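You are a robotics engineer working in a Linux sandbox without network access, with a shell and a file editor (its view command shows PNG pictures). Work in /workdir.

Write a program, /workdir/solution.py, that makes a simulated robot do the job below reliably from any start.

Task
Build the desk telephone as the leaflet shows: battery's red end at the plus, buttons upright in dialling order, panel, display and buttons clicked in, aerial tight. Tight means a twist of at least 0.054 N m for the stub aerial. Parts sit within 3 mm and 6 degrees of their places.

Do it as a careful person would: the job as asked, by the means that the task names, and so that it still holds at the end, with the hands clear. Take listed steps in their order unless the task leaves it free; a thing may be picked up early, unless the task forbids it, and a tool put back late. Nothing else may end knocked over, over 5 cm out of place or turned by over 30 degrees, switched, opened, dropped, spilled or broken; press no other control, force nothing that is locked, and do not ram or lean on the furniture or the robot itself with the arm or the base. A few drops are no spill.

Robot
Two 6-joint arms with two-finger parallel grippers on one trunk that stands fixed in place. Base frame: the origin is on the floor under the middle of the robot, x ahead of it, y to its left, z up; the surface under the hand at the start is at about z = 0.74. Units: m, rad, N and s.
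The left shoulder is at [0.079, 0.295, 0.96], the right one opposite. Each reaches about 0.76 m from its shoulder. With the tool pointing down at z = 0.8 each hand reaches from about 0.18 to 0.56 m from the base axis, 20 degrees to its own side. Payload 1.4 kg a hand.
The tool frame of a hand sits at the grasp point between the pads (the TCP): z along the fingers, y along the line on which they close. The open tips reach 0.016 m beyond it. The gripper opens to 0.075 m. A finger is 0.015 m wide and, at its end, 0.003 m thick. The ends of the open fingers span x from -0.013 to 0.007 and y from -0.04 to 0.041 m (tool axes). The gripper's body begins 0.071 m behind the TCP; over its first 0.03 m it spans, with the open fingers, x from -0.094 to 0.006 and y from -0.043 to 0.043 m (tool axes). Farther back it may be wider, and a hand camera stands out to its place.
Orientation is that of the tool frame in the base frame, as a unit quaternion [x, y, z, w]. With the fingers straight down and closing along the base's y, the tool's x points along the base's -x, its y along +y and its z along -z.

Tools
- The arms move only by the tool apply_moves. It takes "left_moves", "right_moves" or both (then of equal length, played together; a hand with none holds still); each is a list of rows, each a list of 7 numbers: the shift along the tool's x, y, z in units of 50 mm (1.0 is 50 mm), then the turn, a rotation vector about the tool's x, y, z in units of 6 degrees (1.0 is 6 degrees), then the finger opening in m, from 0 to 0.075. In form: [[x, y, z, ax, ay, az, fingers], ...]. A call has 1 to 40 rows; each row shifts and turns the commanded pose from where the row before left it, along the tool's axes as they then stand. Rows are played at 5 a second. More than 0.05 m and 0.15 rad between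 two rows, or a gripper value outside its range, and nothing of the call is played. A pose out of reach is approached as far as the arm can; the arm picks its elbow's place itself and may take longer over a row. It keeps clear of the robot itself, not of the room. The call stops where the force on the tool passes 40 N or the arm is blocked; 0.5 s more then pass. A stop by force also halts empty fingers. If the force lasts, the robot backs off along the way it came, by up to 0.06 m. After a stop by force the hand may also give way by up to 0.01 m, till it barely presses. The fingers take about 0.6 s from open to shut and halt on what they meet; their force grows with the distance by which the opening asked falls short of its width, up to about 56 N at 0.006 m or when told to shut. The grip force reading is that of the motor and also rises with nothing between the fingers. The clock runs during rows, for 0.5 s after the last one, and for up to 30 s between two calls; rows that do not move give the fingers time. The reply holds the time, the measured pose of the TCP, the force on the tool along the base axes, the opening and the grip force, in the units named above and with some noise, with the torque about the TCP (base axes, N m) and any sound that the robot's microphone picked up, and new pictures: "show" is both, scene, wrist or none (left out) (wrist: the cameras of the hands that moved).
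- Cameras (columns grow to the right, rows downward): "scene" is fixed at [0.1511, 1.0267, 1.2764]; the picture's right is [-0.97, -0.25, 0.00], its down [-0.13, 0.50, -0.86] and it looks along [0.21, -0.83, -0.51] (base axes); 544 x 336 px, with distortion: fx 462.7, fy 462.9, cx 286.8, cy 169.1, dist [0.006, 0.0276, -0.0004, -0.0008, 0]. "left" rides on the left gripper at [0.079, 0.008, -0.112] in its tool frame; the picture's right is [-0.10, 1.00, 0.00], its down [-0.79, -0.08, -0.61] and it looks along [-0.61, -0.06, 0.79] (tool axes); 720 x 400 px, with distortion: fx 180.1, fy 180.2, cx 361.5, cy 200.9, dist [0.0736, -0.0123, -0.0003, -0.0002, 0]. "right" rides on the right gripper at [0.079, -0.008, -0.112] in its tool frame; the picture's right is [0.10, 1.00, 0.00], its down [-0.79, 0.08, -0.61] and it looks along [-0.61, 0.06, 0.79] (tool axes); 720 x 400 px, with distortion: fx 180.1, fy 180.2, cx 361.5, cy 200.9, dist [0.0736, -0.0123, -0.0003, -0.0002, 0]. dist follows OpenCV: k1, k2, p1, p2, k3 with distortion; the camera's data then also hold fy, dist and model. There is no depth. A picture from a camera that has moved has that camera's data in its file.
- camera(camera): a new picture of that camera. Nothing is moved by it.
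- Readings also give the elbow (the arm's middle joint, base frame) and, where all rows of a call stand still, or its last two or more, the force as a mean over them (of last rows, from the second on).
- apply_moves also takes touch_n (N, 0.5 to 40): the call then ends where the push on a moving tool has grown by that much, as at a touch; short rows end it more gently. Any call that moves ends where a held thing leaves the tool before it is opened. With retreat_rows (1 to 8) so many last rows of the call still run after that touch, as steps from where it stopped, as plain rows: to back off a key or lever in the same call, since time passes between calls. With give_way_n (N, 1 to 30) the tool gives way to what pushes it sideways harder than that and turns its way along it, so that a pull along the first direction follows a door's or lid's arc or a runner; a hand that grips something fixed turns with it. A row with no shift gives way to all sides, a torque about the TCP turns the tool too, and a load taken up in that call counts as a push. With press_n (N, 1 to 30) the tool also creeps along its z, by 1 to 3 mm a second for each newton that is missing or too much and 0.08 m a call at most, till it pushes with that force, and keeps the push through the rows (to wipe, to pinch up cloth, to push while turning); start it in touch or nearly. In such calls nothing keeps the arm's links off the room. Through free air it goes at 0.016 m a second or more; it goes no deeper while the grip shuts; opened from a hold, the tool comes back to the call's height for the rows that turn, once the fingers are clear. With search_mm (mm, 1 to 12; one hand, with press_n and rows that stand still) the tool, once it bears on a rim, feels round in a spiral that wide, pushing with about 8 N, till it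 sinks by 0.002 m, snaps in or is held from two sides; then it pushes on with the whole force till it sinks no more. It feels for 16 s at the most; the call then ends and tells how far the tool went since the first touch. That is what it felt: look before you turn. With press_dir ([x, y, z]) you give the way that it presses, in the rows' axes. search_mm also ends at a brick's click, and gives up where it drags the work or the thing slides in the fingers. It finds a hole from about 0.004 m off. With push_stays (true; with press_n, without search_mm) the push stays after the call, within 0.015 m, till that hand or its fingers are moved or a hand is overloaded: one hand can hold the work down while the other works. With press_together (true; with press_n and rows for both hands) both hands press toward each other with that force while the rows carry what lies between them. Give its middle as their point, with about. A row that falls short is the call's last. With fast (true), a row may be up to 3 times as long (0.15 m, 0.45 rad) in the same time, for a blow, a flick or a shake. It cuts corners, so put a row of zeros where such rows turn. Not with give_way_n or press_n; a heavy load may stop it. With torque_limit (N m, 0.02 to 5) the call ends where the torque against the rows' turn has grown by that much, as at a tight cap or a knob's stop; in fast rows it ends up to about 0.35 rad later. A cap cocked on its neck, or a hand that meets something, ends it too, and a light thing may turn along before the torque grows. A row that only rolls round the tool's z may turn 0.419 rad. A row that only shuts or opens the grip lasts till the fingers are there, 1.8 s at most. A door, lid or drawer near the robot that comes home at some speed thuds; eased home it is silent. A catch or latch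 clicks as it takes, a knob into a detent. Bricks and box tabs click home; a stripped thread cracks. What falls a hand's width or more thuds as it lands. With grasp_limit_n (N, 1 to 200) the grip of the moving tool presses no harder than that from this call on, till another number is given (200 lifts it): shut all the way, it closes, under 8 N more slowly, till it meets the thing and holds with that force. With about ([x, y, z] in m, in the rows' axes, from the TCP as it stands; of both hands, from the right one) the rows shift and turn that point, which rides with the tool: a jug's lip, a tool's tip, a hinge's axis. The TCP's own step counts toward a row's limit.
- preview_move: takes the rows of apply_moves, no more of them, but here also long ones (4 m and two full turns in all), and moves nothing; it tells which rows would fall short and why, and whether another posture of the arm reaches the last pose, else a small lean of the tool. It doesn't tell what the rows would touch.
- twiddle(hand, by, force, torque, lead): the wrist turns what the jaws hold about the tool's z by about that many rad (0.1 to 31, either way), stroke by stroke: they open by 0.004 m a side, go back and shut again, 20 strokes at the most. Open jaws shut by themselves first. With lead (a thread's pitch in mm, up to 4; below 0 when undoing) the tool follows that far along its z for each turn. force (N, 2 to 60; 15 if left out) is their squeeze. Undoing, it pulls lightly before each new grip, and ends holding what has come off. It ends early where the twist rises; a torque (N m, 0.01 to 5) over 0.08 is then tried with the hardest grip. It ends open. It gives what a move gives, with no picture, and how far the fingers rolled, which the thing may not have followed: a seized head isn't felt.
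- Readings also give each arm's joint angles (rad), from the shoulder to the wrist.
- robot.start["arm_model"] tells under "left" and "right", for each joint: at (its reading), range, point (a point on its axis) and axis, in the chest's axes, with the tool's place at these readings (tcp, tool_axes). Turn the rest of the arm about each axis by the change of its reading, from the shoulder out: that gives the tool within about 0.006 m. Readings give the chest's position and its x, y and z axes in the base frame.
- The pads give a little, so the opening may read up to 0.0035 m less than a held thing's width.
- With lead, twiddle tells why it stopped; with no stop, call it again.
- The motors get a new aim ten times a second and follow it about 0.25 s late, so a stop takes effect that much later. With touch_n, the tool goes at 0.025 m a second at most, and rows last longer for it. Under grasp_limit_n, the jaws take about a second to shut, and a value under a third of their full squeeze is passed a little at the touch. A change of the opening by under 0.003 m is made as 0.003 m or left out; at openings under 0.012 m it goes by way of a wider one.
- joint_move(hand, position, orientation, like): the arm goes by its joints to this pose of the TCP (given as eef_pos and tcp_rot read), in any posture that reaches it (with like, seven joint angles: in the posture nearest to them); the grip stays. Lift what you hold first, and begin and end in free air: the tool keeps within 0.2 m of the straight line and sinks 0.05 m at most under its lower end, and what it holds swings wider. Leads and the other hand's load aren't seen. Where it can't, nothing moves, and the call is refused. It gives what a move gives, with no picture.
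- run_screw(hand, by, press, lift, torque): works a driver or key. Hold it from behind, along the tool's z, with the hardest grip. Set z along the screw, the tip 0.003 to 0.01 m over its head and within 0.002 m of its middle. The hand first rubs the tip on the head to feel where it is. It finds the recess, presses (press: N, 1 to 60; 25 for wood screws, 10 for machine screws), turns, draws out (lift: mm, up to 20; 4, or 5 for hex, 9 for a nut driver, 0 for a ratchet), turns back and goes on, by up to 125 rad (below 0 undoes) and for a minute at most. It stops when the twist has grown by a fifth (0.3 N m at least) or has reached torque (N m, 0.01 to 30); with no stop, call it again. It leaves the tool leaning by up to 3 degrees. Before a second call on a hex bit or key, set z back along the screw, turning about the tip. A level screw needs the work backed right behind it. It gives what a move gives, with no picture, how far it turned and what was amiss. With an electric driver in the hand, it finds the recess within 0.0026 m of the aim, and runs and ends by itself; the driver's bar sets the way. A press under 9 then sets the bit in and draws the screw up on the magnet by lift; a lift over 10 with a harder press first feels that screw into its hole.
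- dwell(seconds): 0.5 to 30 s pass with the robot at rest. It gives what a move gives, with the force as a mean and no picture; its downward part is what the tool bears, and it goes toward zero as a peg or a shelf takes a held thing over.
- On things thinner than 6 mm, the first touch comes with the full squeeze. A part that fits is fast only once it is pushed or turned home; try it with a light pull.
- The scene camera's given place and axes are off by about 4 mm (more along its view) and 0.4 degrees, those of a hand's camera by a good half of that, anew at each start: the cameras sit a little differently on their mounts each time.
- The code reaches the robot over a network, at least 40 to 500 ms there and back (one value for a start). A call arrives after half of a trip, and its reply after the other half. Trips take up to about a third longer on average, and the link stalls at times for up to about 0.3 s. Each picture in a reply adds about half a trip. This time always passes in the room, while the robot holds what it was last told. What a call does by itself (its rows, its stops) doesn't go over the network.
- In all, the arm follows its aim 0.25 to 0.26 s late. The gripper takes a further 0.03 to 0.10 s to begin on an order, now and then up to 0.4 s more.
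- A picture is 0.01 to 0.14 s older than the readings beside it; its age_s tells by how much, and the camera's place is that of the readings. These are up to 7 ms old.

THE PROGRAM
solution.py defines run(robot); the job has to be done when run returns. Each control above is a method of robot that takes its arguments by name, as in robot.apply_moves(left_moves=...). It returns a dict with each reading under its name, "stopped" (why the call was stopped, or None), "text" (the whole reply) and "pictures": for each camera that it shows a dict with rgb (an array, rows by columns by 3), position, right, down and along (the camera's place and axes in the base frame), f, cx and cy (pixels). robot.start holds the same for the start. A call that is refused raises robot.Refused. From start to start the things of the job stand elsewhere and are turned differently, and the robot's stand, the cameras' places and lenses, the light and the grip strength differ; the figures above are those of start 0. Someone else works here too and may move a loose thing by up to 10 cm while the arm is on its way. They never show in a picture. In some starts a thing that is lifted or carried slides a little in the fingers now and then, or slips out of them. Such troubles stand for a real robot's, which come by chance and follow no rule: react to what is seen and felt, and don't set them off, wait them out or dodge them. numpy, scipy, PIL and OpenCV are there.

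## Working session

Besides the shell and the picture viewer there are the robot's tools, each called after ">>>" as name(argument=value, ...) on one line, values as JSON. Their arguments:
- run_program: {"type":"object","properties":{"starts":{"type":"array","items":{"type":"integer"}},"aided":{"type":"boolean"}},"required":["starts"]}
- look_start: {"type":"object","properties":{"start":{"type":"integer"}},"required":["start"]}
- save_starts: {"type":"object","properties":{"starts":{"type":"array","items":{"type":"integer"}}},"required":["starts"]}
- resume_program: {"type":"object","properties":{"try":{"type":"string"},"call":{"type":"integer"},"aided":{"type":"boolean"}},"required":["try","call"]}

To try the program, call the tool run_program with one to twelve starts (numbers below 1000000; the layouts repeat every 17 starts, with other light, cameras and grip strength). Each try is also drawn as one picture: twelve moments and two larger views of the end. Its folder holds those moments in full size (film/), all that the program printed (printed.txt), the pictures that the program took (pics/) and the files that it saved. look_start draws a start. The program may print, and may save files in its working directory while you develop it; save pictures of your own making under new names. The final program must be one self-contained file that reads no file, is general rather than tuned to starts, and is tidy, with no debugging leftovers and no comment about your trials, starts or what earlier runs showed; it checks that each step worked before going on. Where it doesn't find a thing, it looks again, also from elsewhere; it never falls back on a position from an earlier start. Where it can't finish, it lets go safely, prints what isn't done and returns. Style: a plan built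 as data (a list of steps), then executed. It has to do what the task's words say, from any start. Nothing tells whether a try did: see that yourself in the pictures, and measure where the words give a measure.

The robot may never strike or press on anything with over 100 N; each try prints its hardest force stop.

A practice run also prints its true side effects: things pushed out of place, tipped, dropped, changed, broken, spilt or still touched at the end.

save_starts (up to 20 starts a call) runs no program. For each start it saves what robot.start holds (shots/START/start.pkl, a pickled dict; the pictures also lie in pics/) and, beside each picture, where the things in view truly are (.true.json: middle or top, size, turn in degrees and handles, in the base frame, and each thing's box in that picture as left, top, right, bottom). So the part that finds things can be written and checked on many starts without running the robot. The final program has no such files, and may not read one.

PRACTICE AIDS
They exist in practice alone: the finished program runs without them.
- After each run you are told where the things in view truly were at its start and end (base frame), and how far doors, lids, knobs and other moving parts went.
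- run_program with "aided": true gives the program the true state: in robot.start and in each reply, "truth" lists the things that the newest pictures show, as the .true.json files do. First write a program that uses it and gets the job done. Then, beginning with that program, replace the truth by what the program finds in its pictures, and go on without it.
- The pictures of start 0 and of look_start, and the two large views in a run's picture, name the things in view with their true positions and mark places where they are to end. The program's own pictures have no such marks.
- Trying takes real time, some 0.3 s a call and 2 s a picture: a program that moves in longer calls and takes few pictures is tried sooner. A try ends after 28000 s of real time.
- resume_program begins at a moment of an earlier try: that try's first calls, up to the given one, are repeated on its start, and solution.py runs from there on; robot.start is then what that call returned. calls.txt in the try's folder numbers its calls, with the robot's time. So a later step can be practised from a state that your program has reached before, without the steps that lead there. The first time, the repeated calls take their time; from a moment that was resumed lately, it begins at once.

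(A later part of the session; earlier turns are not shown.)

>>> resume_program(try="059_start181", call=177, aided=true)

```text
start 181: the program ran to its end; ended at 349 s after 3 calls; force stops 0; side effects: dp display is still touched; picture: runs/060_start181/film.png
truly, at the start (base frame, m): telephone base middle [0.415, 0.03, 0.758], turned -90.0 degrees; phone cell pack middle [0.382, 0.407, 0.752], turned -17.0 degrees; round loudspeaker middle [0.275, 0.406, 0.753], turned -179.0 degrees; main circuit board middle [0.548, -0.175, 0.759], turned -90.0 degrees; cordless handset middle [0.509, 0.404, 0.764], turned 8.0 degrees; keypad panel middle [0.373, 0.236, 0.758], turned -93.0 degrees; display unit middle [0.519, -0.308, 0.755], turned -144.0 degrees; number one button middle [0.308, -0.286, 0.754], turned -94.0 degrees; number two button middle [0.432, -0.178, 0.753], turned -5.0 degrees; number three button middle [0.29, -0.184, 0.753], turned 8.0 degrees; number four button middle [0.412, -0.286, 0.754], turned -89.0 degrees; number five button middle [0.36, -0.182, 0.754], turned -97.0 degrees; number six button middle [0.49, -0.157, 0.753], turned -173.0 degrees; call button middle [0.354, -0.105, 0.753], turned -111.0 degrees; number seven button middle [0.396, -0.213, 0.753], turned 159.0 degrees; number eight button middle [0.262, -0.103, 0.753], turned 153.0 degrees
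truly, at the end (base frame, m): telephone base middle [0.384, 0.028, 0.758], turned -121.0 degrees; cordless handset middle [0.509, 0.404, 0.764], turned 8.0 degrees; keypad panel middle [0.37, 0.004, 0.778], turned -120.0 degrees; display unit middle [0.429, -0.015, 0.789], turned -120.0 degrees; number three button middle [0.29, -0.184, 0.753], turned 8.0 degrees; number five button middle [0.36, -0.182, 0.754], turned -97.0 degrees; number six button middle [0.49, -0.157, 0.753], turned -173.0 degrees; call button middle [0.354, -0.105, 0.753], turned -111.0 degrees; number eight button middle [0.262, -0.103, 0.753], turned 153.0 degrees; star button middle [0.412, -0.13, 0.754], turned -93.0 degrees; number zero button middle [0.298, -0.236, 0.754], turned -98.0 degrees; hash button middle [0.275, -0.263, 0.753], turned -45.0 degrees; stub aerial middle [0.477, -0.371, 0.754], turned -113.0 degrees; blue work mat middle [0.43, 0.03, 0.747], turned -90.0 degrees; telephone leaflet middle [0.756, 0.03, 0.873], turned -90.0 degrees; white lead middle [0.334, 0.665, 0.749]
tre': [0.308, -0.286, 0.754], 'size': [0.02, 0.014, 0.017], 'yaw': -94.0, 'tilt': 0, 'foot_top_z': [0.746, 0.763]}
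{'name': 'number two button', 'centre': [0.432, -0.178, 0.753], 'size': [0.02, 0.014, 0.017], 'yaw': -5.0, 'tilt': 90, 'foot_top_z': [0.746, 0.76]}
{'name': 'number three button', 'centre': [0.29, -0.184, 0.753], 'size': [0.02, 0.014, 0.017], 'yaw': 8.0, 'tilt': 90, 'foot_top_z': [0.746, 0.76]}
{'name': 'number four button', 'centre': [0.412, -0.286, 0.754], 'size': [0.02, 0.014, 0.017], 'yaw': -89.0, 'tilt': 0, 'foot_top_z': [0.746, 0.763]}
{'name': 'number five button', 'centre': [0.36, -0.182, 0.754], 'size': [0.02, 0.014, 0.017], 'yaw': -97.0, 'tilt': 0, 'foot_top_z': [0.746, 0.763]}
{'name': 'number six button', 'centre': [0.49, -0.157, 0.753], 'size': [0.02, 0.014, 0.017], 'yaw': -173.0, 'tilt': 90, 'foot_top_z': [0.746, 0.76]}
{'name': 'call button', 'centre': [0.354, -0.105, 0.753], 'size': [0.02, 0.014, 0.017], 'yaw': -111.0, 'tilt': 90, 'foot_top_z': [0.746, 0.76]}
{'name': 'number seven button', 'centre': [0.396, -0.213, 0.753], 'size': [0.02, 0.014, 0.017], 'yaw': 159.0, 'tilt': 90, 'foot_top_z': [0.746, 0.76]}
{'name': 'number eight button', 'centre': [0.262, -0.103, 0.753], 'size': [0.02, 0.014, 0.017], 'yaw': 153.0, 'tilt': 90, 'foot_top_z': [0.746, 0.76]}
{'name': 'number nine button', 'centre': [0.36, -0.286, 0.754], 'size': [0.02, 0.014, 0.017], 'yaw': -83.0, 'tilt': 0, 'foot_top_z': [0.746, 0.763]}
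{'name': 'star button', 'centre': [0.412, -0.13, 0.754], 'size': [0.02, 0.014, 0.017], 'yaw': -93.0, 'tilt': 0, 'foot_top_z': [0.746, 0.763]}
{'name': 'number zero button', 'centre': [0.298, -0.236, 0.754], 'size': [0.02, 0.014, 0.017], 'yaw': -98.0, 'tilt': 0, 'foot_top_z': [0.746, 0.763]}
{'name': 'hash button', 'centre': [0.275, -0.263, 0.753], 'size': [0.02, 0.014, 0.017], 'yaw': -45.0, 'tilt': 90, 'foot_top_z': [0.746, 0.76]}
{'name': 'stub aerial', 'centre': [0.477, -0.371, 0.754], 'size': [0.018, 0.018, 0.068], 'yaw': -113.0, 'tilt': 93, 'foot_top_z': [0.743, 0.766]}
{'name': 'blue work mat', 'centre': [0.43, 0.03, 0.747], 'size': [0.858, 0.349, 0.014], 'yaw': -90.0, 'tilt': 0, 'foot_top_z': [0.74, 0.754]}
{'name': 'telephone leaflet', 'centre': [0.756, 0.03, 0.873], 'size': [0.42, 0.193, 0.265], 'yaw': -90.0, 'tilt': 0, 'foot_top_z': [0.74, 1.005]}
{'name': 'white lead', 'centre': [0.334, 0.665, 0.749], 'corners': [[0.293, 0.698, 0.748], [0.293, 0.632, 0.748], [0.406, 0.619, 0.751], [0.406, 0.711, 0.751]], 'top_z': 0.751}
```

```bash
cd /workdir; cut -c1-400 runs/060_start181/printed.txt | head -40
```

```text
t: 348.7
left_eef_pos: [0.2327, 0.4394, 1.0013]
left_tcp_rot: [-0.255, 0.967, -0.002, -0.013]
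left_force: [0.3, -0.5, -0.4]
left_mean force: [0.5, 0.0, -0.12]
left_wrist_torque: [0.0, -0.04, 0.03]
left_width: 0.0632
left_grip_force: 0.1
left_joint angles: [-0.649, -0.002, 0.0, 1.747, 1.419, 1.576, -0.134]
left_elbow: [0.0761, 0.3119, 1.224]
right_eef_pos: [0.4279, -0.0182, 0.8048]
right_tcp_rot: [-0.496, 0.863, 0.064, 0.069]
right_force: [-0.1, 0.7, 16.0]
right_mean force: [-0.2, 0.93, 17.06]
right_wrist_torque: [-0.16, -0.12, 0.03]
right_width: 0.0308
right_grip_force: 58.2
right_joint angles: [0.651, 0.895, 0.0, 1.22, 0.873, 1.464, -0.384]
right_elbow: [0.2402, -0.1632, 1.125]
right joints allow a turn about the tool's z of: [2.443, -1.571]
chest position: [-0.0003, 0.0001, 0.9601]
chest axes: [[1.0, 0.0, 0.0003], [0.0, 1.0, 0.0], [-0.0003, 0.0, 1.0]]
heard: snap
{'name': 'telephone base', 'centre': [0.384, 0.028, 0.758], 'size': [0.19, 0.18, 0.024], 'yaw': -121.0, 'tilt': 0, 'foot_top_z': [0.746, 0.77]}
{'name': 'phone cell pack', 'centre': [0.348, 0.048, 0.757], 'size': [0.046, 0.032, 0.012], 'yaw': -121.0, 'tilt': 0, 'foot_top_z': [0.751, 0.763]}
{'name': 'round loudspeaker', 'centre': [0.319, 0.0, 0.758], 'size': [0.036, 0.036, 0.014], 'yaw': 15.0, 'tilt': 0, 'foot_top_z': [0.751, 0.765]}
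{'name': 'main circuit board', 'centre': [0.408, -0.019, 0.76], 'size': [0.1, 0.056, 0.011], 'yaw': -121.0, 'tilt': 0, 'foot_top_z': [0.755, 0.766]}
{'name': 'cordless handset', 'centre': [0.509, 0.404, 0.764], 'size': [0.044, 0.162, 0.036], 'yaw': 8.0, 'tilt': 0, 'foot_top_z': [0.746, 0.782]}
{'name': 'keypad panel', 'centre': [0.37, 0.004, 0.778], 'size': [0.132, 0.18, 0.024], 'yaw': -120.0, 'tilt': 0, 'foot_top_z': [0.766, 0.79]}
{'name': 'display unit', 'centre': [0.429, -0.015, 0.789], 'size': [0.08, 0.032, 0.018], 'yaw': -120.0, 'tilt': 0, 'foot_top_z': [0.78, 0.798]}
{'name': 'number one button', 'centre': [0.308, -0.286, 0.754], 'size': [0.02, 0.014, 0.017], 'yaw': -94.0, 'tilt': 0, 'foot_top_z': [0.746, 0.763]}
{'name': 'number two button', 'centre': [0.432, -0.178, 0.753], 'size': [0.02, 0.014, 0.017], 'yaw': -5.0, 'tilt': 90, 'foot_top_z': [0.746, 0.76]}
{'name': 'number three button', 'centre': [0.29, -0.184, 0.753], 'size': [0.02, 0.014, 0.017], 'yaw': 8.0, 'tilt': 90, 'foot_top_z': [0.746, 0.76]}
{'name': 'number four button', 'centre': [0.412, -0.286, 0.754], 'size': [0.02, 0.014, 0.017], 'yaw': -89.0, 'tilt': 0, 'foot_top_z': [0.746, 0.763]}
{'name': 'number five button', 'centre': [0.36, -0.182, 0.754], 'size': [0.02, 0.014, 0.017], 'yaw': -97.0, 'tilt': 0, 'foot_top_z': [0.746, 0.763]}
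{'name': 'number six button', 'centre': [0.49, -0.157, 0.753], 'size': [0.02, 0.014, 0.017], 'yaw': -173.0, 'tilt': 90, 'foot_top_z': [0.746, 0.76]}
{'name': 'call button', 'centre': [0.354, -0.105, 0.753], 'size': [0.02, 0.014, 0.017], 'yaw': -111.0, 'tilt': 90, 'foot_top_z': [0.746, 0.76]}
{'name': 'number seven button', 'centre': [0.396, -0.213, 0.753], 'size': [0.02, 0.014, 0.017], 'yaw': 159.0, 'tilt': 90, 'foot_top_z': [0.746, 0.76]}
{'name': 'number eight button', 'centre': [0.262, -0.103, 0.753], 'size': [0.02, 0.014, 0.017], 'yaw': 153.0, 'tilt': 90, 'foot_top_z': [0.746, 0.76]}
{'name': 'number nine button', 'centre': [0.36, -0.286, 0.754], 'size': [0.02, 0.014, 0.017], 'yaw': -83.0, 'tilt': 0, 'foot_top_z': [0.746, 0.763]}
```

>>> resume_program(try="059_start181", call=872, aided=true)

```text
start 181: the program ran to its end; ended at 1688 s after 3 calls; force stops 0; side effects: none; picture: runs/061_start181/film.png
truly, at the start (base frame, m): telephone base middle [0.415, 0.03, 0.758], turned -90.0 degrees; phone cell pack middle [0.382, 0.407, 0.752], turned -17.0 degrees; round loudspeaker middle [0.275, 0.406, 0.753], turned -179.0 degrees; main circuit board middle [0.548, -0.175, 0.759], turned -90.0 degrees; cordless handset middle [0.509, 0.404, 0.764], turned 8.0 degrees; keypad panel middle [0.373, 0.236, 0.758], turned -93.0 degrees; display unit middle [0.519, -0.308, 0.755], turned -144.0 degrees; number one button middle [0.308, -0.286, 0.754], turned -94.0 degrees; number two button middle [0.432, -0.178, 0.753], turned -5.0 degrees; number three button middle [0.29, -0.184, 0.753], turned 8.0 degrees; number four button middle [0.412, -0.286, 0.754], turned -89.0 degrees; number five button middle [0.36, -0.182, 0.754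], turned -97.0 degrees; number six button middle [0.49, -0.157, 0.753], turned -173.0 degrees; call button middle [0.354, -0.105, 0.753], turned -111.0 degrees; number seven button middle [0.396, -0.213, 0.753], turned 159.0 degrees; number eight button middle [0.262, -0.103, 0.753], turned 153.0 degrees
truly, at the end (base frame, m): telephone base middle [0.388, 0.025, 0.758], turned -120.0 degrees; cordless handset middle [0.421, 0.082, 0.78], turned -120.0 degrees; keypad panel middle [0.374, -0.001, 0.779], turned -120.0 degrees; display unit middle [0.432, -0.019, 0.79], turned -120.0 degrees; number one button middle [0.411, 0.036, 0.782], turned -121.0 degrees; number two button middle [0.395, 0.008, 0.782], turned -120.0 degrees; number three button middle [0.378, -0.02, 0.784], turned -120.0 degrees; number four button middle [0.388, 0.049, 0.782], turned -121.0 degrees; number five button middle [0.371, 0.022, 0.782], turned -120.0 degrees; number six button middle [0.355, -0.006, 0.782], turned -119.0 degrees; call button middle [0.362, -0.047, 0.782], turned -121.0 degrees; number seven button middle [0.364, 0.063, 0.784], turned -120.0 degrees; number eight button middle [0.348, 0.035, 0.782], turned -120.0 degrees; number nine button middle [0.332, 0.007, 0.784], turned -120.0 degrees; star button middle [0.341, 0.076, 0.782], turned -121.0 degrees; number zero button middle [0.325, 0.049, 0.782], turned -120.0 degrees
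's z of: [2.094, -2.269]
chest position: [-0.0001, 0.0001, 0.9601]
chest axes: [[1.0, 0.0, 0.0], [0.0, 1.0, 0.0], [0.0, 0.0, 1.0]]
{'name': 'telephone base', 'centre': [0.388, 0.025, 0.758], 'size': [0.19, 0.18, 0.024], 'yaw': -120.0, 'tilt': 0, 'foot_top_z': [0.746, 0.77]}
{'name': 'cordless handset', 'centre': [0.421, 0.082, 0.78], 'size': [0.044, 0.162, 0.036], 'yaw': -120.0, 'tilt': 0, 'foot_top_z': [0.762, 0.798]}
{'name': 'keypad panel', 'centre': [0.374, -0.001, 0.779], 'size': [0.132, 0.18, 0.024], 'yaw': -120.0, 'tilt': 0, 'foot_top_z': [0.767, 0.791]}
{'name': 'display unit', 'centre': [0.432, -0.019, 0.79], 'size': [0.08, 0.032, 0.018], 'yaw': -120.0, 'tilt': 0, 'foot_top_z': [0.781, 0.799]}
{'name': 'number one button', 'centre': [0.411, 0.036, 0.782], 'size': [0.02, 0.014, 0.017], 'yaw': -121.0, 'tilt': 0, 'foot_top_z': [0.774, 0.791]}
{'name': 'number two button', 'centre': [0.395, 0.008, 0.782], 'size': [0.02, 0.014, 0.017], 'yaw': -120.0, 'tilt': 0, 'foot_top_z': [0.774, 0.791]}
{'name': 'number three button', 'centre': [0.378, -0.02, 0.784], 'size': [0.02, 0.014, 0.017], 'yaw': -120.0, 'tilt': 0, 'foot_top_z': [0.775, 0.792]}
{'name': 'number four button', 'centre': [0.388, 0.049, 0.782], 'size': [0.02, 0.014, 0.017], 'yaw': -121.0, 'tilt': 0, 'foot_top_z': [0.774, 0.791]}
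{'name': 'number five button', 'centre': [0.371, 0.022, 0.782], 'size': [0.02, 0.014, 0.017], 'yaw': -120.0, 'tilt': 0, 'foot_top_z': [0.774, 0.791]}
{'name': 'number six button', 'centre': [0.355, -0.006, 0.782], 'size': [0.02, 0.014, 0.017], 'yaw': -119.0, 'tilt': 0, 'foot_top_z': [0.774, 0.791]}
{'name': 'call button', 'centre': [0.362, -0.047, 0.782], 'size': [0.02, 0.014, 0.017], 'yaw': -121.0, 'tilt': 0, 'foot_top_z': [0.774, 0.791]}
{'name': 'number seven button', 'centre': [0.364, 0.063, 0.784], 'size': [0.02, 0.014, 0.017], 'yaw': -120.0, 'tilt': 0, 'foot_top_z': [0.775, 0.792]}
{'name': 'number eight button', 'centre': [0.348, 0.035, 0.782], 'size': [0.02, 0.014, 0.017], 'yaw': -120.0, 'tilt': 0, 'foot_top_z': [0.774, 0.791]}
{'name': 'number nine button', 'centre': [0.332, 0.007, 0.784], 'size': [0.02, 0.014, 0.017], 'yaw': -120.0, 'tilt': 0, 'foot_top_z': [0.775, 0.792]}
{'name': 'star button', 'centre': [0.341, 0.076, 0.782], 'size': [0.02, 0.014, 0.017], 'yaw': -121.0, 'tilt': 0, 'foot_top_z': [0.774, 0.791]}
{'name': 'number zero button', 'centre': [0.325, 0.049, 0.782], 'size': [0.02, 0.014, 0.017], 'yaw': -120.0, 'tilt': 0, 'foot_top_z': [0.774, 0.791]}
```

```bash
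cd /workdir; cat runs/059_start181/pics/170_left.json; echo; sed -n 128,162p runs/059_start181/calls.txt; cat runs/061_start181/printed.txt | tail -8 | cut -c1-250; grep -n "def take(self" -A22 old/final_27c80f.py; grep -n "PANEL\b" old/final_27c80f.py | head -20; grep -n '"panel"' old/final_27c80f.py
```

```text
{"position": [0.3828, -0.0818, 0.9121], "right": [-0.8042, 0.594, 0.0224], "down": [0.49, 0.641, 0.5908], "along": [0.3366, 0.486, -0.8065], "f": 180.1, "cx": 361.5, "cy": 200.9, "fy": 180.2, "dist": [0.0736, -0.0123, -0.0003, -0.0002, 0], "model": "radial", "age_s": 0.076}
128 273.8 s apply_moves
129 275.0 s apply_moves
130 276.6 s apply_moves
131 277.4 s apply_moves
132 278.4 s apply_moves
133 281.2 s apply_moves
134 282.0 s apply_moves
135 283.4 s apply_moves
136 284.2 s apply_moves
137 286.6 s apply_moves
138 288.8 s apply_moves
139 291.0 s apply_moves
140 292.2 s apply_moves
141 293.6 s apply_moves
142 294.4 s apply_moves
143 296.1 s apply_moves
144 297.5 s apply_moves
145 298.8 s apply_moves
146 300.2 s apply_moves
147 301.6 s apply_moves
148 303.0 s apply_moves
149 304.2 s apply_moves
150 306.5 s apply_moves
151 307.3 s apply_moves
152 308.1 s apply_moves
153 309.3 s apply_moves
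154 313.8 s apply_moves
155 316.7 s apply_moves
156 317.5 s apply_moves
157 318.9 s apply_moves
158 321.1 s apply_moves
159 322.3 s apply_moves
160 323.9 s apply_moves
161 324.7 s apply_moves
162 325.8 s apply_moves
{'name': 'number five button', 'centre': [0.371, 0.022, 0.782], 'size': [0.02, 0.014, 0.017], 'yaw': -120.0, 'tilt': 0, 'foot_top_z': [0.774, 0.791]}
{'name': 'number six button', 'centre': [0.355, -0.006, 0.782], 'size': [0.02, 0.014, 0.017], 'yaw': -119.0, 'tilt': 0, 'foot_top_z': [0.774, 0.791]}
{'name': 'call button', 'centre': [0.362, -0.047, 0.782], 'size': [0.02, 0.014, 0.017], 'yaw': -121.0, 'tilt': 0, 'foot_top_z': [0.774, 0.791]}
{'name': 'number seven button', 'centre': [0.364, 0.063, 0.784], 'size': [0.02, 0.014, 0.017], 'yaw': -120.0, 'tilt': 0, 'foot_top_z': [0.775, 0.792]}
{'name': 'number eight button', 'centre': [0.348, 0.035, 0.782], 'size': [0.02, 0.014, 0.017], 'yaw': -120.0, 'tilt': 0, 'foot_top_z': [0.774, 0.791]}
{'name': 'number nine button', 'centre': [0.332, 0.007, 0.784], 'size': [0.02, 0.014, 0.017], 'yaw': -120.0, 'tilt': 0, 'foot_top_z': [0.775, 0.792]}
{'name': 'star button', 'centre': [0.341, 0.076, 0.782], 'size': [0.02, 0.014, 0.017], 'yaw': -121.0, 'tilt': 0, 'foot_top_z': [0.774, 0.791]}
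{'name': 'number zero button', 'centre': [0.325, 0.049, 0.782], 'size': [0.02, 0.014, 0.017], 'yaw': -120.0, 'tilt': 0, 'foot_top_z': [0.774, 0.791]}
1044:    def take(self, reply):
1045-        self.reply = reply
1046-        self.read = tool_reading(reply, self.side)
1047-        self.sounds += re.findall("[a-z]+", reply.get("heard") or "")
1048-        self.width = reply[self.side + "_width"]
1049-        self.push = reply.get(self.side + "_mean force", reply[self.side + "_force"])[2]
1050-
1051-    @property
1052-    def T(self):
1053-        return self.calibration.truth(self.read)[0]
1054-
1055-    @property
1056-    def holding(self):
1057-        return self.held is not None and self.width > max(self.held.kind.widths[self.grip] - 0.006, 0.0012)
1058-
1059-    def own_view(self, view):
1060-        """A picture of this hand's camera in the tool's frame, where only the gripper hides anything."""
1061-        own = view.from_hand(self.mount)
1062-        own.blockers = [Body(gripper(round(self.width / MM)), np.eye(4))]
1063-        return own
1064-
1065-    def fit_held(self, view, hold, doubt=None):
1066-        """The hold that fits a picture, given how far it may be off about the pinch, and the picture's support."""
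910:PANEL = Kind(panel_shape(), grips((-8, 60, 16.5), "y", 40, LEANS, floor=15)
937:CASED = Kind(BASE.shape.joined(PANEL.shape, seat(29, 0, 19.8)), grips((-91.8, 59, 18), "x", 6.3, [0]),
993:             Part("panel", PANEL, seat(29, 0, 19.8), 4.4, seat(-2, 0.5, 14), 24),
1352:        if part.kind is PANEL:
1577:        if kind in (BASE, PANEL):
2117:LARGE_TO_SMALL = BASE, CASED, PANEL, HANDSET, BOARD, DISPLAY, BATTERY, SPEAKER, AERIAL, BUTTON
993:             Part("panel", PANEL, seat(29, 0, 19.8), 4.4, seat(-2, 0.5, 14), 24),
2082:    for name in ("speaker", "battery", "board", "panel", "display", "handset",
2731:        *(Step(f"fit the {name}", fit, (name,)) for name in ("speaker", "battery", "board", "panel", "display")),
```

```bash
cd /workdir; cat > solution.py <<'E'
def run(robot):
    s = robot.start
    print({k: s.get(k) for k in ("t", "heard", "left_force", "left_eef_pos", "left_width", "right_force", "right_width")})
    seen = {}
    for camera in ("scene", "left", "right"):
        for thing in robot.camera(camera=camera).get("truth", []):
            seen[thing["name"]] = thing
    for name in ("telephone base", "keypad panel", "display unit", "stub aerial"):
        print({k: v for k, v in seen.get(name, {}).items() if k not in ("box", "size")})
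E
```

```text
(no output)
```

>>> resume_program(try="059_start181", call=146, aided=true)

```text
start 181: the program ran to its end; ended at 301 s after 3 calls; force stops 0; side effects: dp panel is still touched; picture: runs/062_start181/film.png
truly, at the start (base frame, m): telephone base middle [0.415, 0.03, 0.758], turned -90.0 degrees; phone cell pack middle [0.382, 0.407, 0.752], turned -17.0 degrees; round loudspeaker middle [0.275, 0.406, 0.753], turned -179.0 degrees; main circuit board middle [0.548, -0.175, 0.759], turned -90.0 degrees; cordless handset middle [0.509, 0.404, 0.764], turned 8.0 degrees; keypad panel middle [0.373, 0.236, 0.758], turned -93.0 degrees; display unit middle [0.519, -0.308, 0.755], turned -144.0 degrees; number one button middle [0.308, -0.286, 0.754], turned -94.0 degrees; number two button middle [0.432, -0.178, 0.753], turned -5.0 degrees; number three button middle [0.29, -0.184, 0.753], turned 8.0 degrees; number four button middle [0.412, -0.286, 0.754], turned -89.0 degrees; number five button middle [0.36, -0.182, 0.754], turned -97.0 degrees; number six button middle [0.49, -0.157, 0.753], turned -173.0 degrees; call button middle [0.354, -0.105, 0.753], turned -111.0 degrees; number seven button middle [0.396, -0.213, 0.753], turned 159.0 degrees; number eight button middle [0.262, -0.103, 0.753], turned 153.0 degrees
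truly, at the end (base frame, m): telephone base middle [0.384, 0.029, 0.758], turned -121.0 degrees; cordless handset middle [0.509, 0.404, 0.764], turned 8.0 degrees; keypad panel middle [0.369, 0.004, 0.778], turned -120.0 degrees; display unit middle [0.519, -0.308, 0.755], turned -144.0 degrees; number one button middle [0.308, -0.286, 0.754], turned -94.0 degrees; number two button middle [0.432, -0.178, 0.753], turned -5.0 degrees; number three button middle [0.29, -0.184, 0.753], turned 8.0 degrees; number four button middle [0.412, -0.286, 0.754], turned -89.0 degrees; number five button middle [0.36, -0.182, 0.754], turned -97.0 degrees; number six button middle [0.49, -0.157, 0.753], turned -173.0 degrees; call button middle [0.354, -0.105, 0.753], turned -111.0 degrees; number seven button middle [0.396, -0.213, 0.753], turned 159.0 degrees; number eight button middle [0.262, -0.103, 0.753], turned 153.0 degrees; number nine button middle [0.36, -0.286, 0.754], turned -83.0 degrees; star button middle [0.412, -0.13, 0.754], turned -93.0 degrees; number zero button middle [0.298, -0.236, 0.754], turned -98.0 degrees
{'t': 300.2, 'heard': None, 'left_force': [2.2, 0.1, 20.4], 'left_eef_pos': [0.4242, -0.0189, 0.7949], 'left_width': 0.0392, 'right_force': [0.8, -0.2, -1.1], 'right_width': 0.0748}
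{'name': 'telephone base', 'centre': [0.384, 0.029, 0.758], 'yaw': -121.0, 'tilt': 0, 'foot_top_z': [0.746, 0.77]}
{'name': 'keypad panel', 'centre': [0.369, 0.004, 0.778], 'yaw': -120.0, 'tilt': 0, 'foot_top_z': [0.765, 0.791]}
{'name': 'display unit', 'centre': [0.519, -0.308, 0.755], 'yaw': -144.0, 'tilt': 0, 'foot_top_z': [0.746, 0.764]}
{}
```

>>> resume_program(try="059_start181", call=147, aided=true)

```text
start 181: the program ran to its end; ended at 302 s after 3 calls; force stops 0; side effects: dp panel is still touched; picture: runs/063_start181/film.png
truly, at the start (base frame, m): telephone base middle [0.415, 0.03, 0.758], turned -90.0 degrees; phone cell pack middle [0.382, 0.407, 0.752], turned -17.0 degrees; round loudspeaker middle [0.275, 0.406, 0.753], turned -179.0 degrees; main circuit board middle [0.548, -0.175, 0.759], turned -90.0 degrees; cordless handset middle [0.509, 0.404, 0.764], turned 8.0 degrees; keypad panel middle [0.373, 0.236, 0.758], turned -93.0 degrees; display unit middle [0.519, -0.308, 0.755], turned -144.0 degrees; number one button middle [0.308, -0.286, 0.754], turned -94.0 degrees; number two button middle [0.432, -0.178, 0.753], turned -5.0 degrees; number three button middle [0.29, -0.184, 0.753], turned 8.0 degrees; number four button middle [0.412, -0.286, 0.754], turned -89.0 degrees; number five button middle [0.36, -0.182, 0.754], turned -97.0 degrees; number six button middle [0.49, -0.157, 0.753], turned -173.0 degrees; call button middle [0.354, -0.105, 0.753], turned -111.0 degrees; number seven button middle [0.396, -0.213, 0.753], turned 159.0 degrees; number eight button middle [0.262, -0.103, 0.753], turned 153.0 degrees
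truly, at the end (base frame, m): telephone base middle [0.384, 0.029, 0.758], turned -121.0 degrees; cordless handset middle [0.509, 0.404, 0.764], turned 8.0 degrees; keypad panel middle [0.369, 0.004, 0.778], turned -120.0 degrees; display unit middle [0.519, -0.308, 0.755], turned -144.0 degrees; number one button middle [0.308, -0.286, 0.754], turned -94.0 degrees; number two button middle [0.432, -0.178, 0.753], turned -5.0 degrees; number three button middle [0.29, -0.184, 0.753], turned 8.0 degrees; number four button middle [0.412, -0.286, 0.754], turned -89.0 degrees; number five button middle [0.36, -0.182, 0.754], turned -97.0 degrees; number six button middle [0.49, -0.157, 0.753], turned -173.0 degrees; call button middle [0.354, -0.105, 0.753], turned -111.0 degrees; number seven button middle [0.396, -0.213, 0.753], turned 159.0 degrees; number eight button middle [0.262, -0.103, 0.753], turned 153.0 degrees; number nine button middle [0.36, -0.286, 0.754], turned -83.0 degrees; star button middle [0.412, -0.13, 0.754], turned -93.0 degrees; number zero button middle [0.298, -0.236, 0.754], turned -98.0 degrees
{'t': 301.6, 'heard': None, 'left_force': [3.1, 0.0, 22.0], 'left_eef_pos': [0.424, -0.019, 0.7947], 'left_width': 0.0392, 'right_force': [0.7, -0.2, -1.1], 'right_width': 0.0748}
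{'name': 'telephone base', 'centre': [0.384, 0.029, 0.758], 'yaw': -121.0, 'tilt': 0, 'foot_top_z': [0.746, 0.77]}
{'name': 'keypad panel', 'centre': [0.369, 0.004, 0.778], 'yaw': -120.0, 'tilt': 0, 'foot_top_z': [0.765, 0.791]}
{'name': 'display unit', 'centre': [0.519, -0.308, 0.755], 'yaw': -144.0, 'tilt': 0, 'foot_top_z': [0.746, 0.764]}
{}
```

>>> resume_program(try="059_start181", call=153, aided=true)

```text
start 181: the program ran to its end; ended at 310 s after 3 calls; force stops 0; side effects: none; picture: runs/064_start181/film.png
truly, at the start (base frame, m): telephone base middle [0.415, 0.03, 0.758], turned -90.0 degrees; phone cell pack middle [0.382, 0.407, 0.752], turned -17.0 degrees; round loudspeaker middle [0.275, 0.406, 0.753], turned -179.0 degrees; main circuit board middle [0.548, -0.175, 0.759], turned -90.0 degrees; cordless handset middle [0.509, 0.404, 0.764], turned 8.0 degrees; keypad panel middle [0.373, 0.236, 0.758], turned -93.0 degrees; display unit middle [0.519, -0.308, 0.755], turned -144.0 degrees; number one button middle [0.308, -0.286, 0.754], turned -94.0 degrees; number two button middle [0.432, -0.178, 0.753], turned -5.0 degrees; number three button middle [0.29, -0.184, 0.753], turned 8.0 degrees; number four button middle [0.412, -0.286, 0.754], turned -89.0 degrees; number five button middle [0.36, -0.182, 0.754], turned -97.0 degrees; number six button middle [0.49, -0.157, 0.753], turned -173.0 degrees; call button middle [0.354, -0.105, 0.753], turned -111.0 degrees; number seven button middle [0.396, -0.213, 0.753], turned 159.0 degrees; number eight button middle [0.262, -0.103, 0.753], turned 153.0 degrees
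truly, at the end (base frame, m): telephone base middle [0.384, 0.029, 0.758], turned -121.0 degrees; cordless handset middle [0.509, 0.404, 0.764], turned 8.0 degrees; keypad panel middle [0.37, 0.004, 0.778], turned -120.0 degrees; display unit middle [0.519, -0.308, 0.755], turned -144.0 degrees; number one button middle [0.308, -0.286, 0.754], turned -94.0 degrees; number two button middle [0.432, -0.178, 0.753], turned -5.0 degrees; number three button middle [0.29, -0.184, 0.753], turned 8.0 degrees; number four button middle [0.412, -0.286, 0.754], turned -89.0 degrees; number five button middle [0.36, -0.182, 0.754], turned -97.0 degrees; number six button middle [0.49, -0.157, 0.753], turned -173.0 degrees; call button middle [0.354, -0.105, 0.753], turned -111.0 degrees; number seven button middle [0.396, -0.213, 0.753], turned 159.0 degrees; number eight button middle [0.262, -0.103, 0.753], turned 153.0 degrees; number nine button middle [0.36, -0.286, 0.754], turned -83.0 degrees; star button middle [0.412, -0.13, 0.754], turned -93.0 degrees; number zero button middle [0.298, -0.236, 0.754], turned -98.0 degrees
{'t': 309.3, 'heard': None, 'left_force': [0.9, -1.4, -2.0], 'left_eef_pos': [0.4273, -0.0202, 0.8247], 'left_width': 0.0632, 'right_force': [0.6, -0.2, -1.1], 'right_width': 0.0748}
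{'name': 'telephone base', 'centre': [0.384, 0.029, 0.758], 'yaw': -121.0, 'tilt': 0, 'foot_top_z': [0.746, 0.77]}
{'name': 'keypad panel', 'centre': [0.37, 0.004, 0.778], 'yaw': -120.0, 'tilt': 0, 'foot_top_z': [0.766, 0.79]}
{'name': 'display unit', 'centre': [0.519, -0.308, 0.755], 'yaw': -144.0, 'tilt': 0, 'foot_top_z': [0.746, 0.764]}
{}
```

>>> resume_program(try="059_start181", call=148, aided=true)

```text
start 181: the program ran to its end; ended at 304 s after 3 calls; force stops 0; side effects: dp panel is still touched; picture: runs/065_start181/film.png
truly, at the start (base frame, m): telephone base middle [0.415, 0.03, 0.758], turned -90.0 degrees; phone cell pack middle [0.382, 0.407, 0.752], turned -17.0 degrees; round loudspeaker middle [0.275, 0.406, 0.753], turned -179.0 degrees; main circuit board middle [0.548, -0.175, 0.759], turned -90.0 degrees; cordless handset middle [0.509, 0.404, 0.764], turned 8.0 degrees; keypad panel middle [0.373, 0.236, 0.758], turned -93.0 degrees; display unit middle [0.519, -0.308, 0.755], turned -144.0 degrees; number one button middle [0.308, -0.286, 0.754], turned -94.0 degrees; number two button middle [0.432, -0.178, 0.753], turned -5.0 degrees; number three button middle [0.29, -0.184, 0.753], turned 8.0 degrees; number four button middle [0.412, -0.286, 0.754], turned -89.0 degrees; number five button middle [0.36, -0.182, 0.754], turned -97.0 degrees; number six button middle [0.49, -0.157, 0.753], turned -173.0 degrees; call button middle [0.354, -0.105, 0.753], turned -111.0 degrees; number seven button middle [0.396, -0.213, 0.753], turned 159.0 degrees; number eight button middle [0.262, -0.103, 0.753], turned 153.0 degrees
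truly, at the end (base frame, m): telephone base middle [0.384, 0.029, 0.758], turned -121.0 degrees; cordless handset middle [0.509, 0.404, 0.764], turned 8.0 degrees; keypad panel middle [0.369, 0.004, 0.778], turned -120.0 degrees; display unit middle [0.519, -0.308, 0.755], turned -144.0 degrees; number one button middle [0.308, -0.286, 0.754], turned -94.0 degrees; number two button middle [0.432, -0.178, 0.753], turned -5.0 degrees; number three button middle [0.29, -0.184, 0.753], turned 8.0 degrees; number four button middle [0.412, -0.286, 0.754], turned -89.0 degrees; number five button middle [0.36, -0.182, 0.754], turned -97.0 degrees; number six button middle [0.49, -0.157, 0.753], turned -173.0 degrees; call button middle [0.354, -0.105, 0.753], turned -111.0 degrees; number seven button middle [0.396, -0.213, 0.753], turned 159.0 degrees; number eight button middle [0.262, -0.103, 0.753], turned 153.0 degrees; number nine button middle [0.36, -0.286, 0.754], turned -83.0 degrees; star button middle [0.412, -0.13, 0.754], turned -93.0 degrees; number zero button middle [0.298, -0.236, 0.754], turned -98.0 degrees
{'t': 303.0, 'heard': None, 'left_force': [2.7, 0.1, 22.9], 'left_eef_pos': [0.4239, -0.0186, 0.7943], 'left_width': 0.0392, 'right_force': [0.7, -0.2, -1.1], 'right_width': 0.0748}
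{'name': 'telephone base', 'centre': [0.384, 0.029, 0.758], 'yaw': -121.0, 'tilt': 0, 'foot_top_z': [0.746, 0.77]}
{'name': 'keypad panel', 'centre': [0.369, 0.004, 0.778], 'yaw': -120.0, 'tilt': 0, 'foot_top_z': [0.765, 0.791]}
{'name': 'display unit', 'centre': [0.519, -0.308, 0.755], 'yaw': -144.0, 'tilt': 0, 'foot_top_z': [0.746, 0.764]}
{}
```

>>> resume_program(try="059_start181", call=183, aided=true)

```text
start 181: the program ran to its end; ended at 365 s after 3 calls; force stops 0; side effects: none; picture: runs/066_start181/film.png
truly, at the start (base frame, m): telephone base middle [0.415, 0.03, 0.758], turned -90.0 degrees; phone cell pack middle [0.382, 0.407, 0.752], turned -17.0 degrees; round loudspeaker middle [0.275, 0.406, 0.753], turned -179.0 degrees; main circuit board middle [0.548, -0.175, 0.759], turned -90.0 degrees; cordless handset middle [0.509, 0.404, 0.764], turned 8.0 degrees; keypad panel middle [0.373, 0.236, 0.758], turned -93.0 degrees; display unit middle [0.519, -0.308, 0.755], turned -144.0 degrees; number one button middle [0.308, -0.286, 0.754], turned -94.0 degrees; number two button middle [0.432, -0.178, 0.753], turned -5.0 degrees; number three button middle [0.29, -0.184, 0.753], turned 8.0 degrees; number four button middle [0.412, -0.286, 0.754], turned -89.0 degrees; number five button middle [0.36, -0.182, 0.754], turned -97.0 degrees; number six button middle [0.49, -0.157, 0.753], turned -173.0 degrees; call button middle [0.354, -0.105, 0.753], turned -111.0 degrees; number seven button middle [0.396, -0.213, 0.753], turned 159.0 degrees; number eight button middle [0.262, -0.103, 0.753], turned 153.0 degrees
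truly, at the end (base frame, m): telephone base middle [0.384, 0.028, 0.758], turned -121.0 degrees; cordless handset middle [0.509, 0.404, 0.764], turned 8.0 degrees; keypad panel middle [0.37, 0.004, 0.778], turned -120.0 degrees; display unit middle [0.429, -0.015, 0.789], turned -120.0 degrees; number one button middle [0.308, -0.286, 0.754], turned -94.0 degrees; number two button middle [0.432, -0.178, 0.753], turned -5.0 degrees; number three button middle [0.29, -0.184, 0.753], turned 8.0 degrees; number four button middle [0.412, -0.286, 0.754], turned -89.0 degrees; number five button middle [0.36, -0.182, 0.754], turned -97.0 degrees; number six button middle [0.49, -0.157, 0.753], turned -173.0 degrees; call button middle [0.354, -0.105, 0.753], turned -111.0 degrees; number seven button middle [0.396, -0.213, 0.753], turned 159.0 degrees; number eight button middle [0.262, -0.103, 0.753], turned 153.0 degrees; number nine button middle [0.36, -0.286, 0.754], turned -83.0 degrees; star button middle [0.412, -0.13, 0.754], turned -93.0 degrees; number zero button middle [0.298, -0.236, 0.754], turned -98.0 degrees
{'t': 364.1, 'heard': None, 'left_force': [0.1, -0.6, -0.4], 'left_eef_pos': [0.2326, 0.4394, 1.0014], 'left_width': 0.0632, 'right_force': [2.3, 0.6, 1.4], 'right_width': 0.0548}
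{'name': 'telephone base', 'centre': [0.384, 0.028, 0.758], 'yaw': -121.0, 'tilt': 0, 'foot_top_z': [0.746, 0.77]}
{'name': 'keypad panel', 'centre': [0.37, 0.004, 0.778], 'yaw': -120.0, 'tilt': 0, 'foot_top_z': [0.766, 0.79]}
{'name': 'display unit', 'centre': [0.429, -0.015, 0.789], 'yaw': -120.0, 'tilt': 0, 'foot_top_z': [0.78, 0.798]}
{}
```

>>> resume_program(try="059_start181", call=149, aided=true)

```text
start 181: the program ran to its end; ended at 305 s after 3 calls; force stops 0; side effects: dp panel is still touched; picture: runs/067_start181/film.png
truly, at the start (base frame, m): telephone base middle [0.415, 0.03, 0.758], turned -90.0 degrees; phone cell pack middle [0.382, 0.407, 0.752], turned -17.0 degrees; round loudspeaker middle [0.275, 0.406, 0.753], turned -179.0 degrees; main circuit board middle [0.548, -0.175, 0.759], turned -90.0 degrees; cordless handset middle [0.509, 0.404, 0.764], turned 8.0 degrees; keypad panel middle [0.373, 0.236, 0.758], turned -93.0 degrees; display unit middle [0.519, -0.308, 0.755], turned -144.0 degrees; number one button middle [0.308, -0.286, 0.754], turned -94.0 degrees; number two button middle [0.432, -0.178, 0.753], turned -5.0 degrees; number three button middle [0.29, -0.184, 0.753], turned 8.0 degrees; number four button middle [0.412, -0.286, 0.754], turned -89.0 degrees; number five button middle [0.36, -0.182, 0.754], turned -97.0 degrees; number six button middle [0.49, -0.157, 0.753], turned -173.0 degrees; call button middle [0.354, -0.105, 0.753], turned -111.0 degrees; number seven button middle [0.396, -0.213, 0.753], turned 159.0 degrees; number eight button middle [0.262, -0.103, 0.753], turned 153.0 degrees
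truly, at the end (base frame, m): telephone base middle [0.384, 0.029, 0.758], turned -121.0 degrees; cordless handset middle [0.509, 0.404, 0.764], turned 8.0 degrees; keypad panel middle [0.37, 0.004, 0.778], turned -120.0 degrees; display unit middle [0.519, -0.308, 0.755], turned -144.0 degrees; number one button middle [0.308, -0.286, 0.754], turned -94.0 degrees; number two button middle [0.432, -0.178, 0.753], turned -5.0 degrees; number three button middle [0.29, -0.184, 0.753], turned 8.0 degrees; number four button middle [0.412, -0.286, 0.754], turned -89.0 degrees; number five button middle [0.36, -0.182, 0.754], turned -97.0 degrees; number six button middle [0.49, -0.157, 0.753], turned -173.0 degrees; call button middle [0.354, -0.105, 0.753], turned -111.0 degrees; number seven button middle [0.396, -0.213, 0.753], turned 159.0 degrees; number eight button middle [0.262, -0.103, 0.753], turned 153.0 degrees; number nine button middle [0.36, -0.286, 0.754], turned -83.0 degrees; star button middle [0.412, -0.13, 0.754], turned -93.0 degrees; number zero button middle [0.298, -0.236, 0.754], turned -98.0 degrees
{'t': 304.2, 'heard': 'snap', 'left_force': [6.7, -4.2, 10.3], 'left_eef_pos': [0.4246, -0.0191, 0.7966], 'left_width': 0.0392, 'right_force': [0.7, -0.2, -1.1], 'right_width': 0.0748}
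{'name': 'telephone base', 'centre': [0.384, 0.029, 0.758], 'yaw': -121.0, 'tilt': 0, 'foot_top_z': [0.746, 0.77]}
{'name': 'keypad panel', 'centre': [0.37, 0.004, 0.778], 'yaw': -120.0, 'tilt': 0, 'foot_top_z': [0.766, 0.79]}
{'name': 'display unit', 'centre': [0.519, -0.308, 0.755], 'yaw': -144.0, 'tilt': 0, 'foot_top_z': [0.746, 0.764]}
{}
```

```bash
cd /workdir; ls runs/059_start181/pics | grep png | sort -n | tail -30 | tr '\n' ' '; sed -n 770,872p runs/059_start181/calls.txt | awk '{printf "%s:%.1f ", $1, $2-p; p=$2}'
```

```text
830_right.png 832_right.png 838_right.png 840_right.png 842_right.png 844_right.png 849_right.png 854_right.png 856_right.png 858_right.png 863_right.png 865_right.png 868_right.png 873_right.png 875_right.png 877_right.png 882_right.png 884_right.png 886_right.png 888_right.png 893_right.png 895_right.png 897_right.png 904_left.png 908_left.png 911_left.png 913_left.png 923_left.png 927_left.png 928_left.png 770:1482.0 771:0.8 772:2.4 773:0.8 774:2.6 775:0.8 776:1.8 777:8.4 778:1.6 779:4.7 780:0.8 781:2.5 782:0.8 783:2.4 784:0.8 785:2.5 786:0.8 787:1.8 788:8.4 789:1.4 790:4.6 791:0.8 792:1.8 793:8.4 794:1.4 795:4.6 796:0.8 797:2.5 798:0.8 799:2.4 800:0.8 801:1.8 802:8.4 803:1.8 804:4.7 805:0.7 806:2.6 807:0.7 808:2.5 809:0.8 810:1.8 811:7.0 812:1.4 813:3.0 814:0.8 815:2.5 816:0.8 817:2.5 818:0.8 819:1.8 820:1.3 821:1.3 822:2.3 823:0.8 824:2.4 825:0.8 826:2.5 827:0.8 828:2.6 829:0.7 830:1.9 831:1.4 832:1.4 833:2.2 834:0.8 835:2.5 836:0.8 837:2.4 838:0.8 839:1.8 840:1.3 841:1.5 842:1.0 843:2.9 844:3.1 845:0.8 846:1.3 847:1.2 848:1.6 849:0.8 850:0.9 851:5.9 852:0.8 853:1.4 854:0.8 855:2.5 856:2.2 857:2.2 858:1.2 859:1.3 860:1.4 861:1.4 862:1.4 863:0.8 864:1.5 865:2.0 866:1.0 867:0.8 868:1.2 869:1.7 870:0.8 871:3.5 872:1.2 
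```

```bash
cd /workdir; sed -n 620,772p runs/059_start181/calls.txt | awk '{printf "%s:%.1f ", $1, $2-p; p=$2}'; echo; ls runs/059_start181/pics | grep png | sort -n | tail -85 | head -56 | tr '\n' ' '
```

```text
620:1145.3 621:0.8 622:1.3 623:4.8 624:0.8 625:11.0 626:0.8 627:1.3 628:1.2 629:1.8 630:0.7 631:1.0 632:4.1 633:0.8 634:1.4 635:1.2 636:2.3 637:0.9 638:0.8 639:14.8 640:0.8 641:1.5 642:1.2 643:1.8 644:0.8 645:1.0 646:6.4 647:0.8 648:1.3 649:1.2 650:1.2 651:1.8 652:0.8 653:0.8 654:1.2 655:6.0 656:0.8 657:4.8 658:0.8 659:1.3 660:2.2 661:1.2 662:1.6 663:0.8 664:0.9 665:4.5 666:0.8 667:1.4 668:0.8 669:2.4 670:2.2 671:2.2 672:1.2 673:1.4 674:1.3 675:1.4 676:1.4 677:1.3 678:1.3 679:1.4 680:0.8 681:0.8 682:1.2 683:8.4 684:0.8 685:1.4 686:2.2 687:1.2 688:2.2 689:1.6 690:0.8 691:0.9 692:6.1 693:0.8 694:1.3 695:1.2 696:1.8 697:1.0 698:0.8 699:2.6 700:0.8 701:1.3 702:2.2 703:1.2 704:2.2 705:1.8 706:0.8 707:0.9 708:5.5 709:0.8 710:1.4 711:0.8 712:2.4 713:1.2 714:1.4 715:0.8 716:1.5 717:2.2 718:1.0 719:0.8 720:1.3 721:2.6 722:0.8 723:1.4 724:1.4 725:3.1 726:0.8 727:2.5 728:0.8 729:2.5 730:0.8 731:1.8 732:8.4 733:2.3 734:4.6 735:0.8 736:2.5 737:0.8 738:2.4 739:0.8 740:1.8 741:8.5 742:1.4 743:4.6 744:0.8 745:1.8 746:8.4 747:1.8 748:4.6 749:0.8 750:1.9 751:8.4 752:1.3 753:4.7 754:0.8 755:1.8 756:8.4 757:1.4 758:4.6 759:0.8 760:2.1 761:8.6 762:1.4 763:4.6 764:0.8 765:1.8 766:8.4 767:1.4 768:4.7 769:0.7 770:2.5 771:0.8 772:2.4 
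620_right.png 623_right.png 625_right.png 633_right.png 640_right.png 641_right.png 644_left.png 653_right.png 657_right.png 660_right.png 662_right.png 674_right.png 675_right.png 677_right.png 679_right.png 683_right.png 686_right.png 691_right.png 693_right.png 697_right.png 701_right.png 707_right.png 708_right.png 710_right.png 712_right.png 717_right.png 720_right.png 722_right.png 735_right.png 736_right.png 739_right.png 745_right.png 748_right.png 753_right.png 755_right.png 761_right.png 764_right.png 766_right.png 770_right.png 774_right.png 775_right.png 777_right.png 782_right.png 784_right.png 786_right.png 791_right.png 793_right.png 795_right.png 800_right.png 805_right.png 811_right.png 816_right.png 821_right.png 826_right.png 828_right.png 830_right.png 
```

>>> resume_program(try="059_start181", call=680, aided=true)

```text
start 181: the program ran to its end; ended at 1266 s after 3 calls; force stops 0; side effects: none; picture: runs/068_start181/film.png
truly, at the start (base frame, m): telephone base middle [0.415, 0.03, 0.758], turned -90.0 degrees; phone cell pack middle [0.382, 0.407, 0.752], turned -17.0 degrees; round loudspeaker middle [0.275, 0.406, 0.753], turned -179.0 degrees; main circuit board middle [0.548, -0.175, 0.759], turned -90.0 degrees; cordless handset middle [0.509, 0.404, 0.764], turned 8.0 degrees; keypad panel middle [0.373, 0.236, 0.758], turned -93.0 degrees; display unit middle [0.519, -0.308, 0.755], turned -144.0 degrees; number one button middle [0.308, -0.286, 0.754], turned -94.0 degrees; number two button middle [0.432, -0.178, 0.753], turned -5.0 degrees; number three button middle [0.29, -0.184, 0.753], turned 8.0 degrees; number four button middle [0.412, -0.286, 0.754], turned -89.0 degrees; number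 five button middle [0.36, -0.182, 0.754], turned -97.0 degrees; number six button middle [0.49, -0.157, 0.753], turned -173.0 degrees; call button middle [0.354, -0.105, 0.753], turned -111.0 degrees; number seven button middle [0.396, -0.213, 0.753], turned 159.0 degrees; number eight button middle [0.262, -0.103, 0.753], turned 153.0 degrees
truly, at the end (base frame, m): telephone base middle [0.384, 0.029, 0.758], turned -121.0 degrees; cordless handset middle [0.509, 0.404, 0.764], turned 8.0 degrees; keypad panel middle [0.37, 0.004, 0.778], turned -120.0 degrees; display unit middle [0.428, -0.014, 0.789], turned -121.0 degrees; number one button middle [0.407, 0.04, 0.782], turned -121.0 degrees; number two button middle [0.391, 0.012, 0.781], turned -121.0 degrees; number three button middle [0.374, -0.015, 0.782], turned -122.0 degrees; number four button middle [0.384, 0.054, 0.781], turned -121.0 degrees; number five button middle [0.367, 0.026, 0.781], turned -121.0 degrees; number six button middle [0.35, -0.001, 0.783], turned -120.0 degrees; call button middle [0.358, -0.043, 0.781], turned -121.0 degrees; number seven button middle [0.36, 0.067, 0.781], turned -120.0 degrees; number eight button middle [0.344, 0.04, 0.781], turned -121.0 degrees; number nine button middle [0.328, 0.012, 0.781], turned -121.0 degrees; star button middle [0.337, 0.081, 0.781], turned -121.0 degrees; number zero button middle [0.321, 0.053, 0.781], turned -120.0 degrees
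{'t': 1265.7, 'heard': None, 'left_force': [-0.2, -0.8, -0.5], 'left_eef_pos': [0.2326, 0.4425, 1.0024], 'left_width': 0.0, 'right_force': [0.2, 0.9, -1.1], 'right_width': 0.0268}
{'name': 'telephone base', 'centre': [0.384, 0.029, 0.758], 'yaw': -121.0, 'tilt': 0, 'foot_top_z': [0.746, 0.77]}
{'name': 'keypad panel', 'centre': [0.37, 0.004, 0.778], 'yaw': -120.0, 'tilt': 0, 'foot_top_z': [0.766, 0.79]}
{'name': 'display unit', 'centre': [0.428, -0.014, 0.789], 'yaw': -121.0, 'tilt': 0, 'foot_top_z': [0.78, 0.798]}
{'name': 'stub aerial', 'centre': [0.477, -0.371, 0.754], 'yaw': -113.0, 'tilt': 93, 'foot_top_z': [0.743, 0.766]}
```

>>> resume_program(try="059_start181", call=803, aided=true)

```text
start 181: the program ran to its end; ended at 1572 s after 3 calls; force stops 0; side effects: none; picture: runs/069_start181/film.png
truly, at the start (base frame, m): telephone base middle [0.415, 0.03, 0.758], turned -90.0 degrees; phone cell pack middle [0.382, 0.407, 0.752], turned -17.0 degrees; round loudspeaker middle [0.275, 0.406, 0.753], turned -179.0 degrees; main circuit board middle [0.548, -0.175, 0.759], turned -90.0 degrees; cordless handset middle [0.509, 0.404, 0.764], turned 8.0 degrees; keypad panel middle [0.373, 0.236, 0.758], turned -93.0 degrees; display unit middle [0.519, -0.308, 0.755], turned -144.0 degrees; number one button middle [0.308, -0.286, 0.754], turned -94.0 degrees; number two button middle [0.432, -0.178, 0.753], turned -5.0 degrees; number three button middle [0.29, -0.184, 0.753], turned 8.0 degrees; number four button middle [0.412, -0.286, 0.754], turned -89.0 degrees; number five button middle [0.36, -0.182, 0.754], turned -97.0 degrees; number six button middle [0.49, -0.157, 0.753], turned -173.0 degrees; call button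 middle [0.354, -0.105, 0.753], turned -111.0 degrees; number seven button middle [0.396, -0.213, 0.753], turned 159.0 degrees; number eight button middle [0.262, -0.103, 0.753], turned 153.0 degrees
truly, at the end (base frame, m): telephone base middle [0.387, 0.026, 0.758], turned -119.0 degrees; cordless handset middle [0.509, 0.404, 0.764], turned 8.0 degrees; keypad panel middle [0.372, 0.001, 0.779], turned -119.0 degrees; display unit middle [0.431, -0.016, 0.79], turned -119.0 degrees; number one button middle [0.409, 0.037, 0.784], turned -119.0 degrees; number two button middle [0.393, 0.009, 0.782], turned -119.0 degrees; number three button middle [0.377, -0.019, 0.784], turned -118.0 degrees; number four button middle [0.385, 0.051, 0.782], turned -119.0 degrees; number five button middle [0.37, 0.023, 0.782], turned -119.0 degrees; number six button middle [0.352, -0.005, 0.784], turned -119.0 degrees; call button middle [0.362, -0.046, 0.782], turned -119.0 degrees; number seven button middle [0.362, 0.064, 0.782], turned -119.0 degrees; number eight button middle [0.346, 0.036, 0.782], turned -120.0 degrees; number nine button middle [0.33, 0.008, 0.782], turned -120.0 degrees; star button middle [0.338, 0.077, 0.782], turned -119.0 degrees; number zero button middle [0.322, 0.049, 0.782], turned -119.0 degrees
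{'t': 1571.9, 'heard': None, 'left_force': [-0.2, -0.8, -0.4], 'left_eef_pos': [0.2325, 0.4417, 1.0025], 'left_width': 0.0, 'right_force': [0.2, -0.1, -1.0], 'right_width': 0.0312}
{'name': 'telephone base', 'centre': [0.387, 0.026, 0.758], 'yaw': -119.0, 'tilt': 0, 'foot_top_z': [0.746, 0.77]}
{'name': 'keypad panel', 'centre': [0.372, 0.001, 0.779], 'yaw': -119.0, 'tilt': 0, 'foot_top_z': [0.767, 0.791]}
{'name': 'display unit', 'centre': [0.431, -0.016, 0.79], 'yaw': -119.0, 'tilt': 0, 'foot_top_z': [0.781, 0.799]}
{}
```

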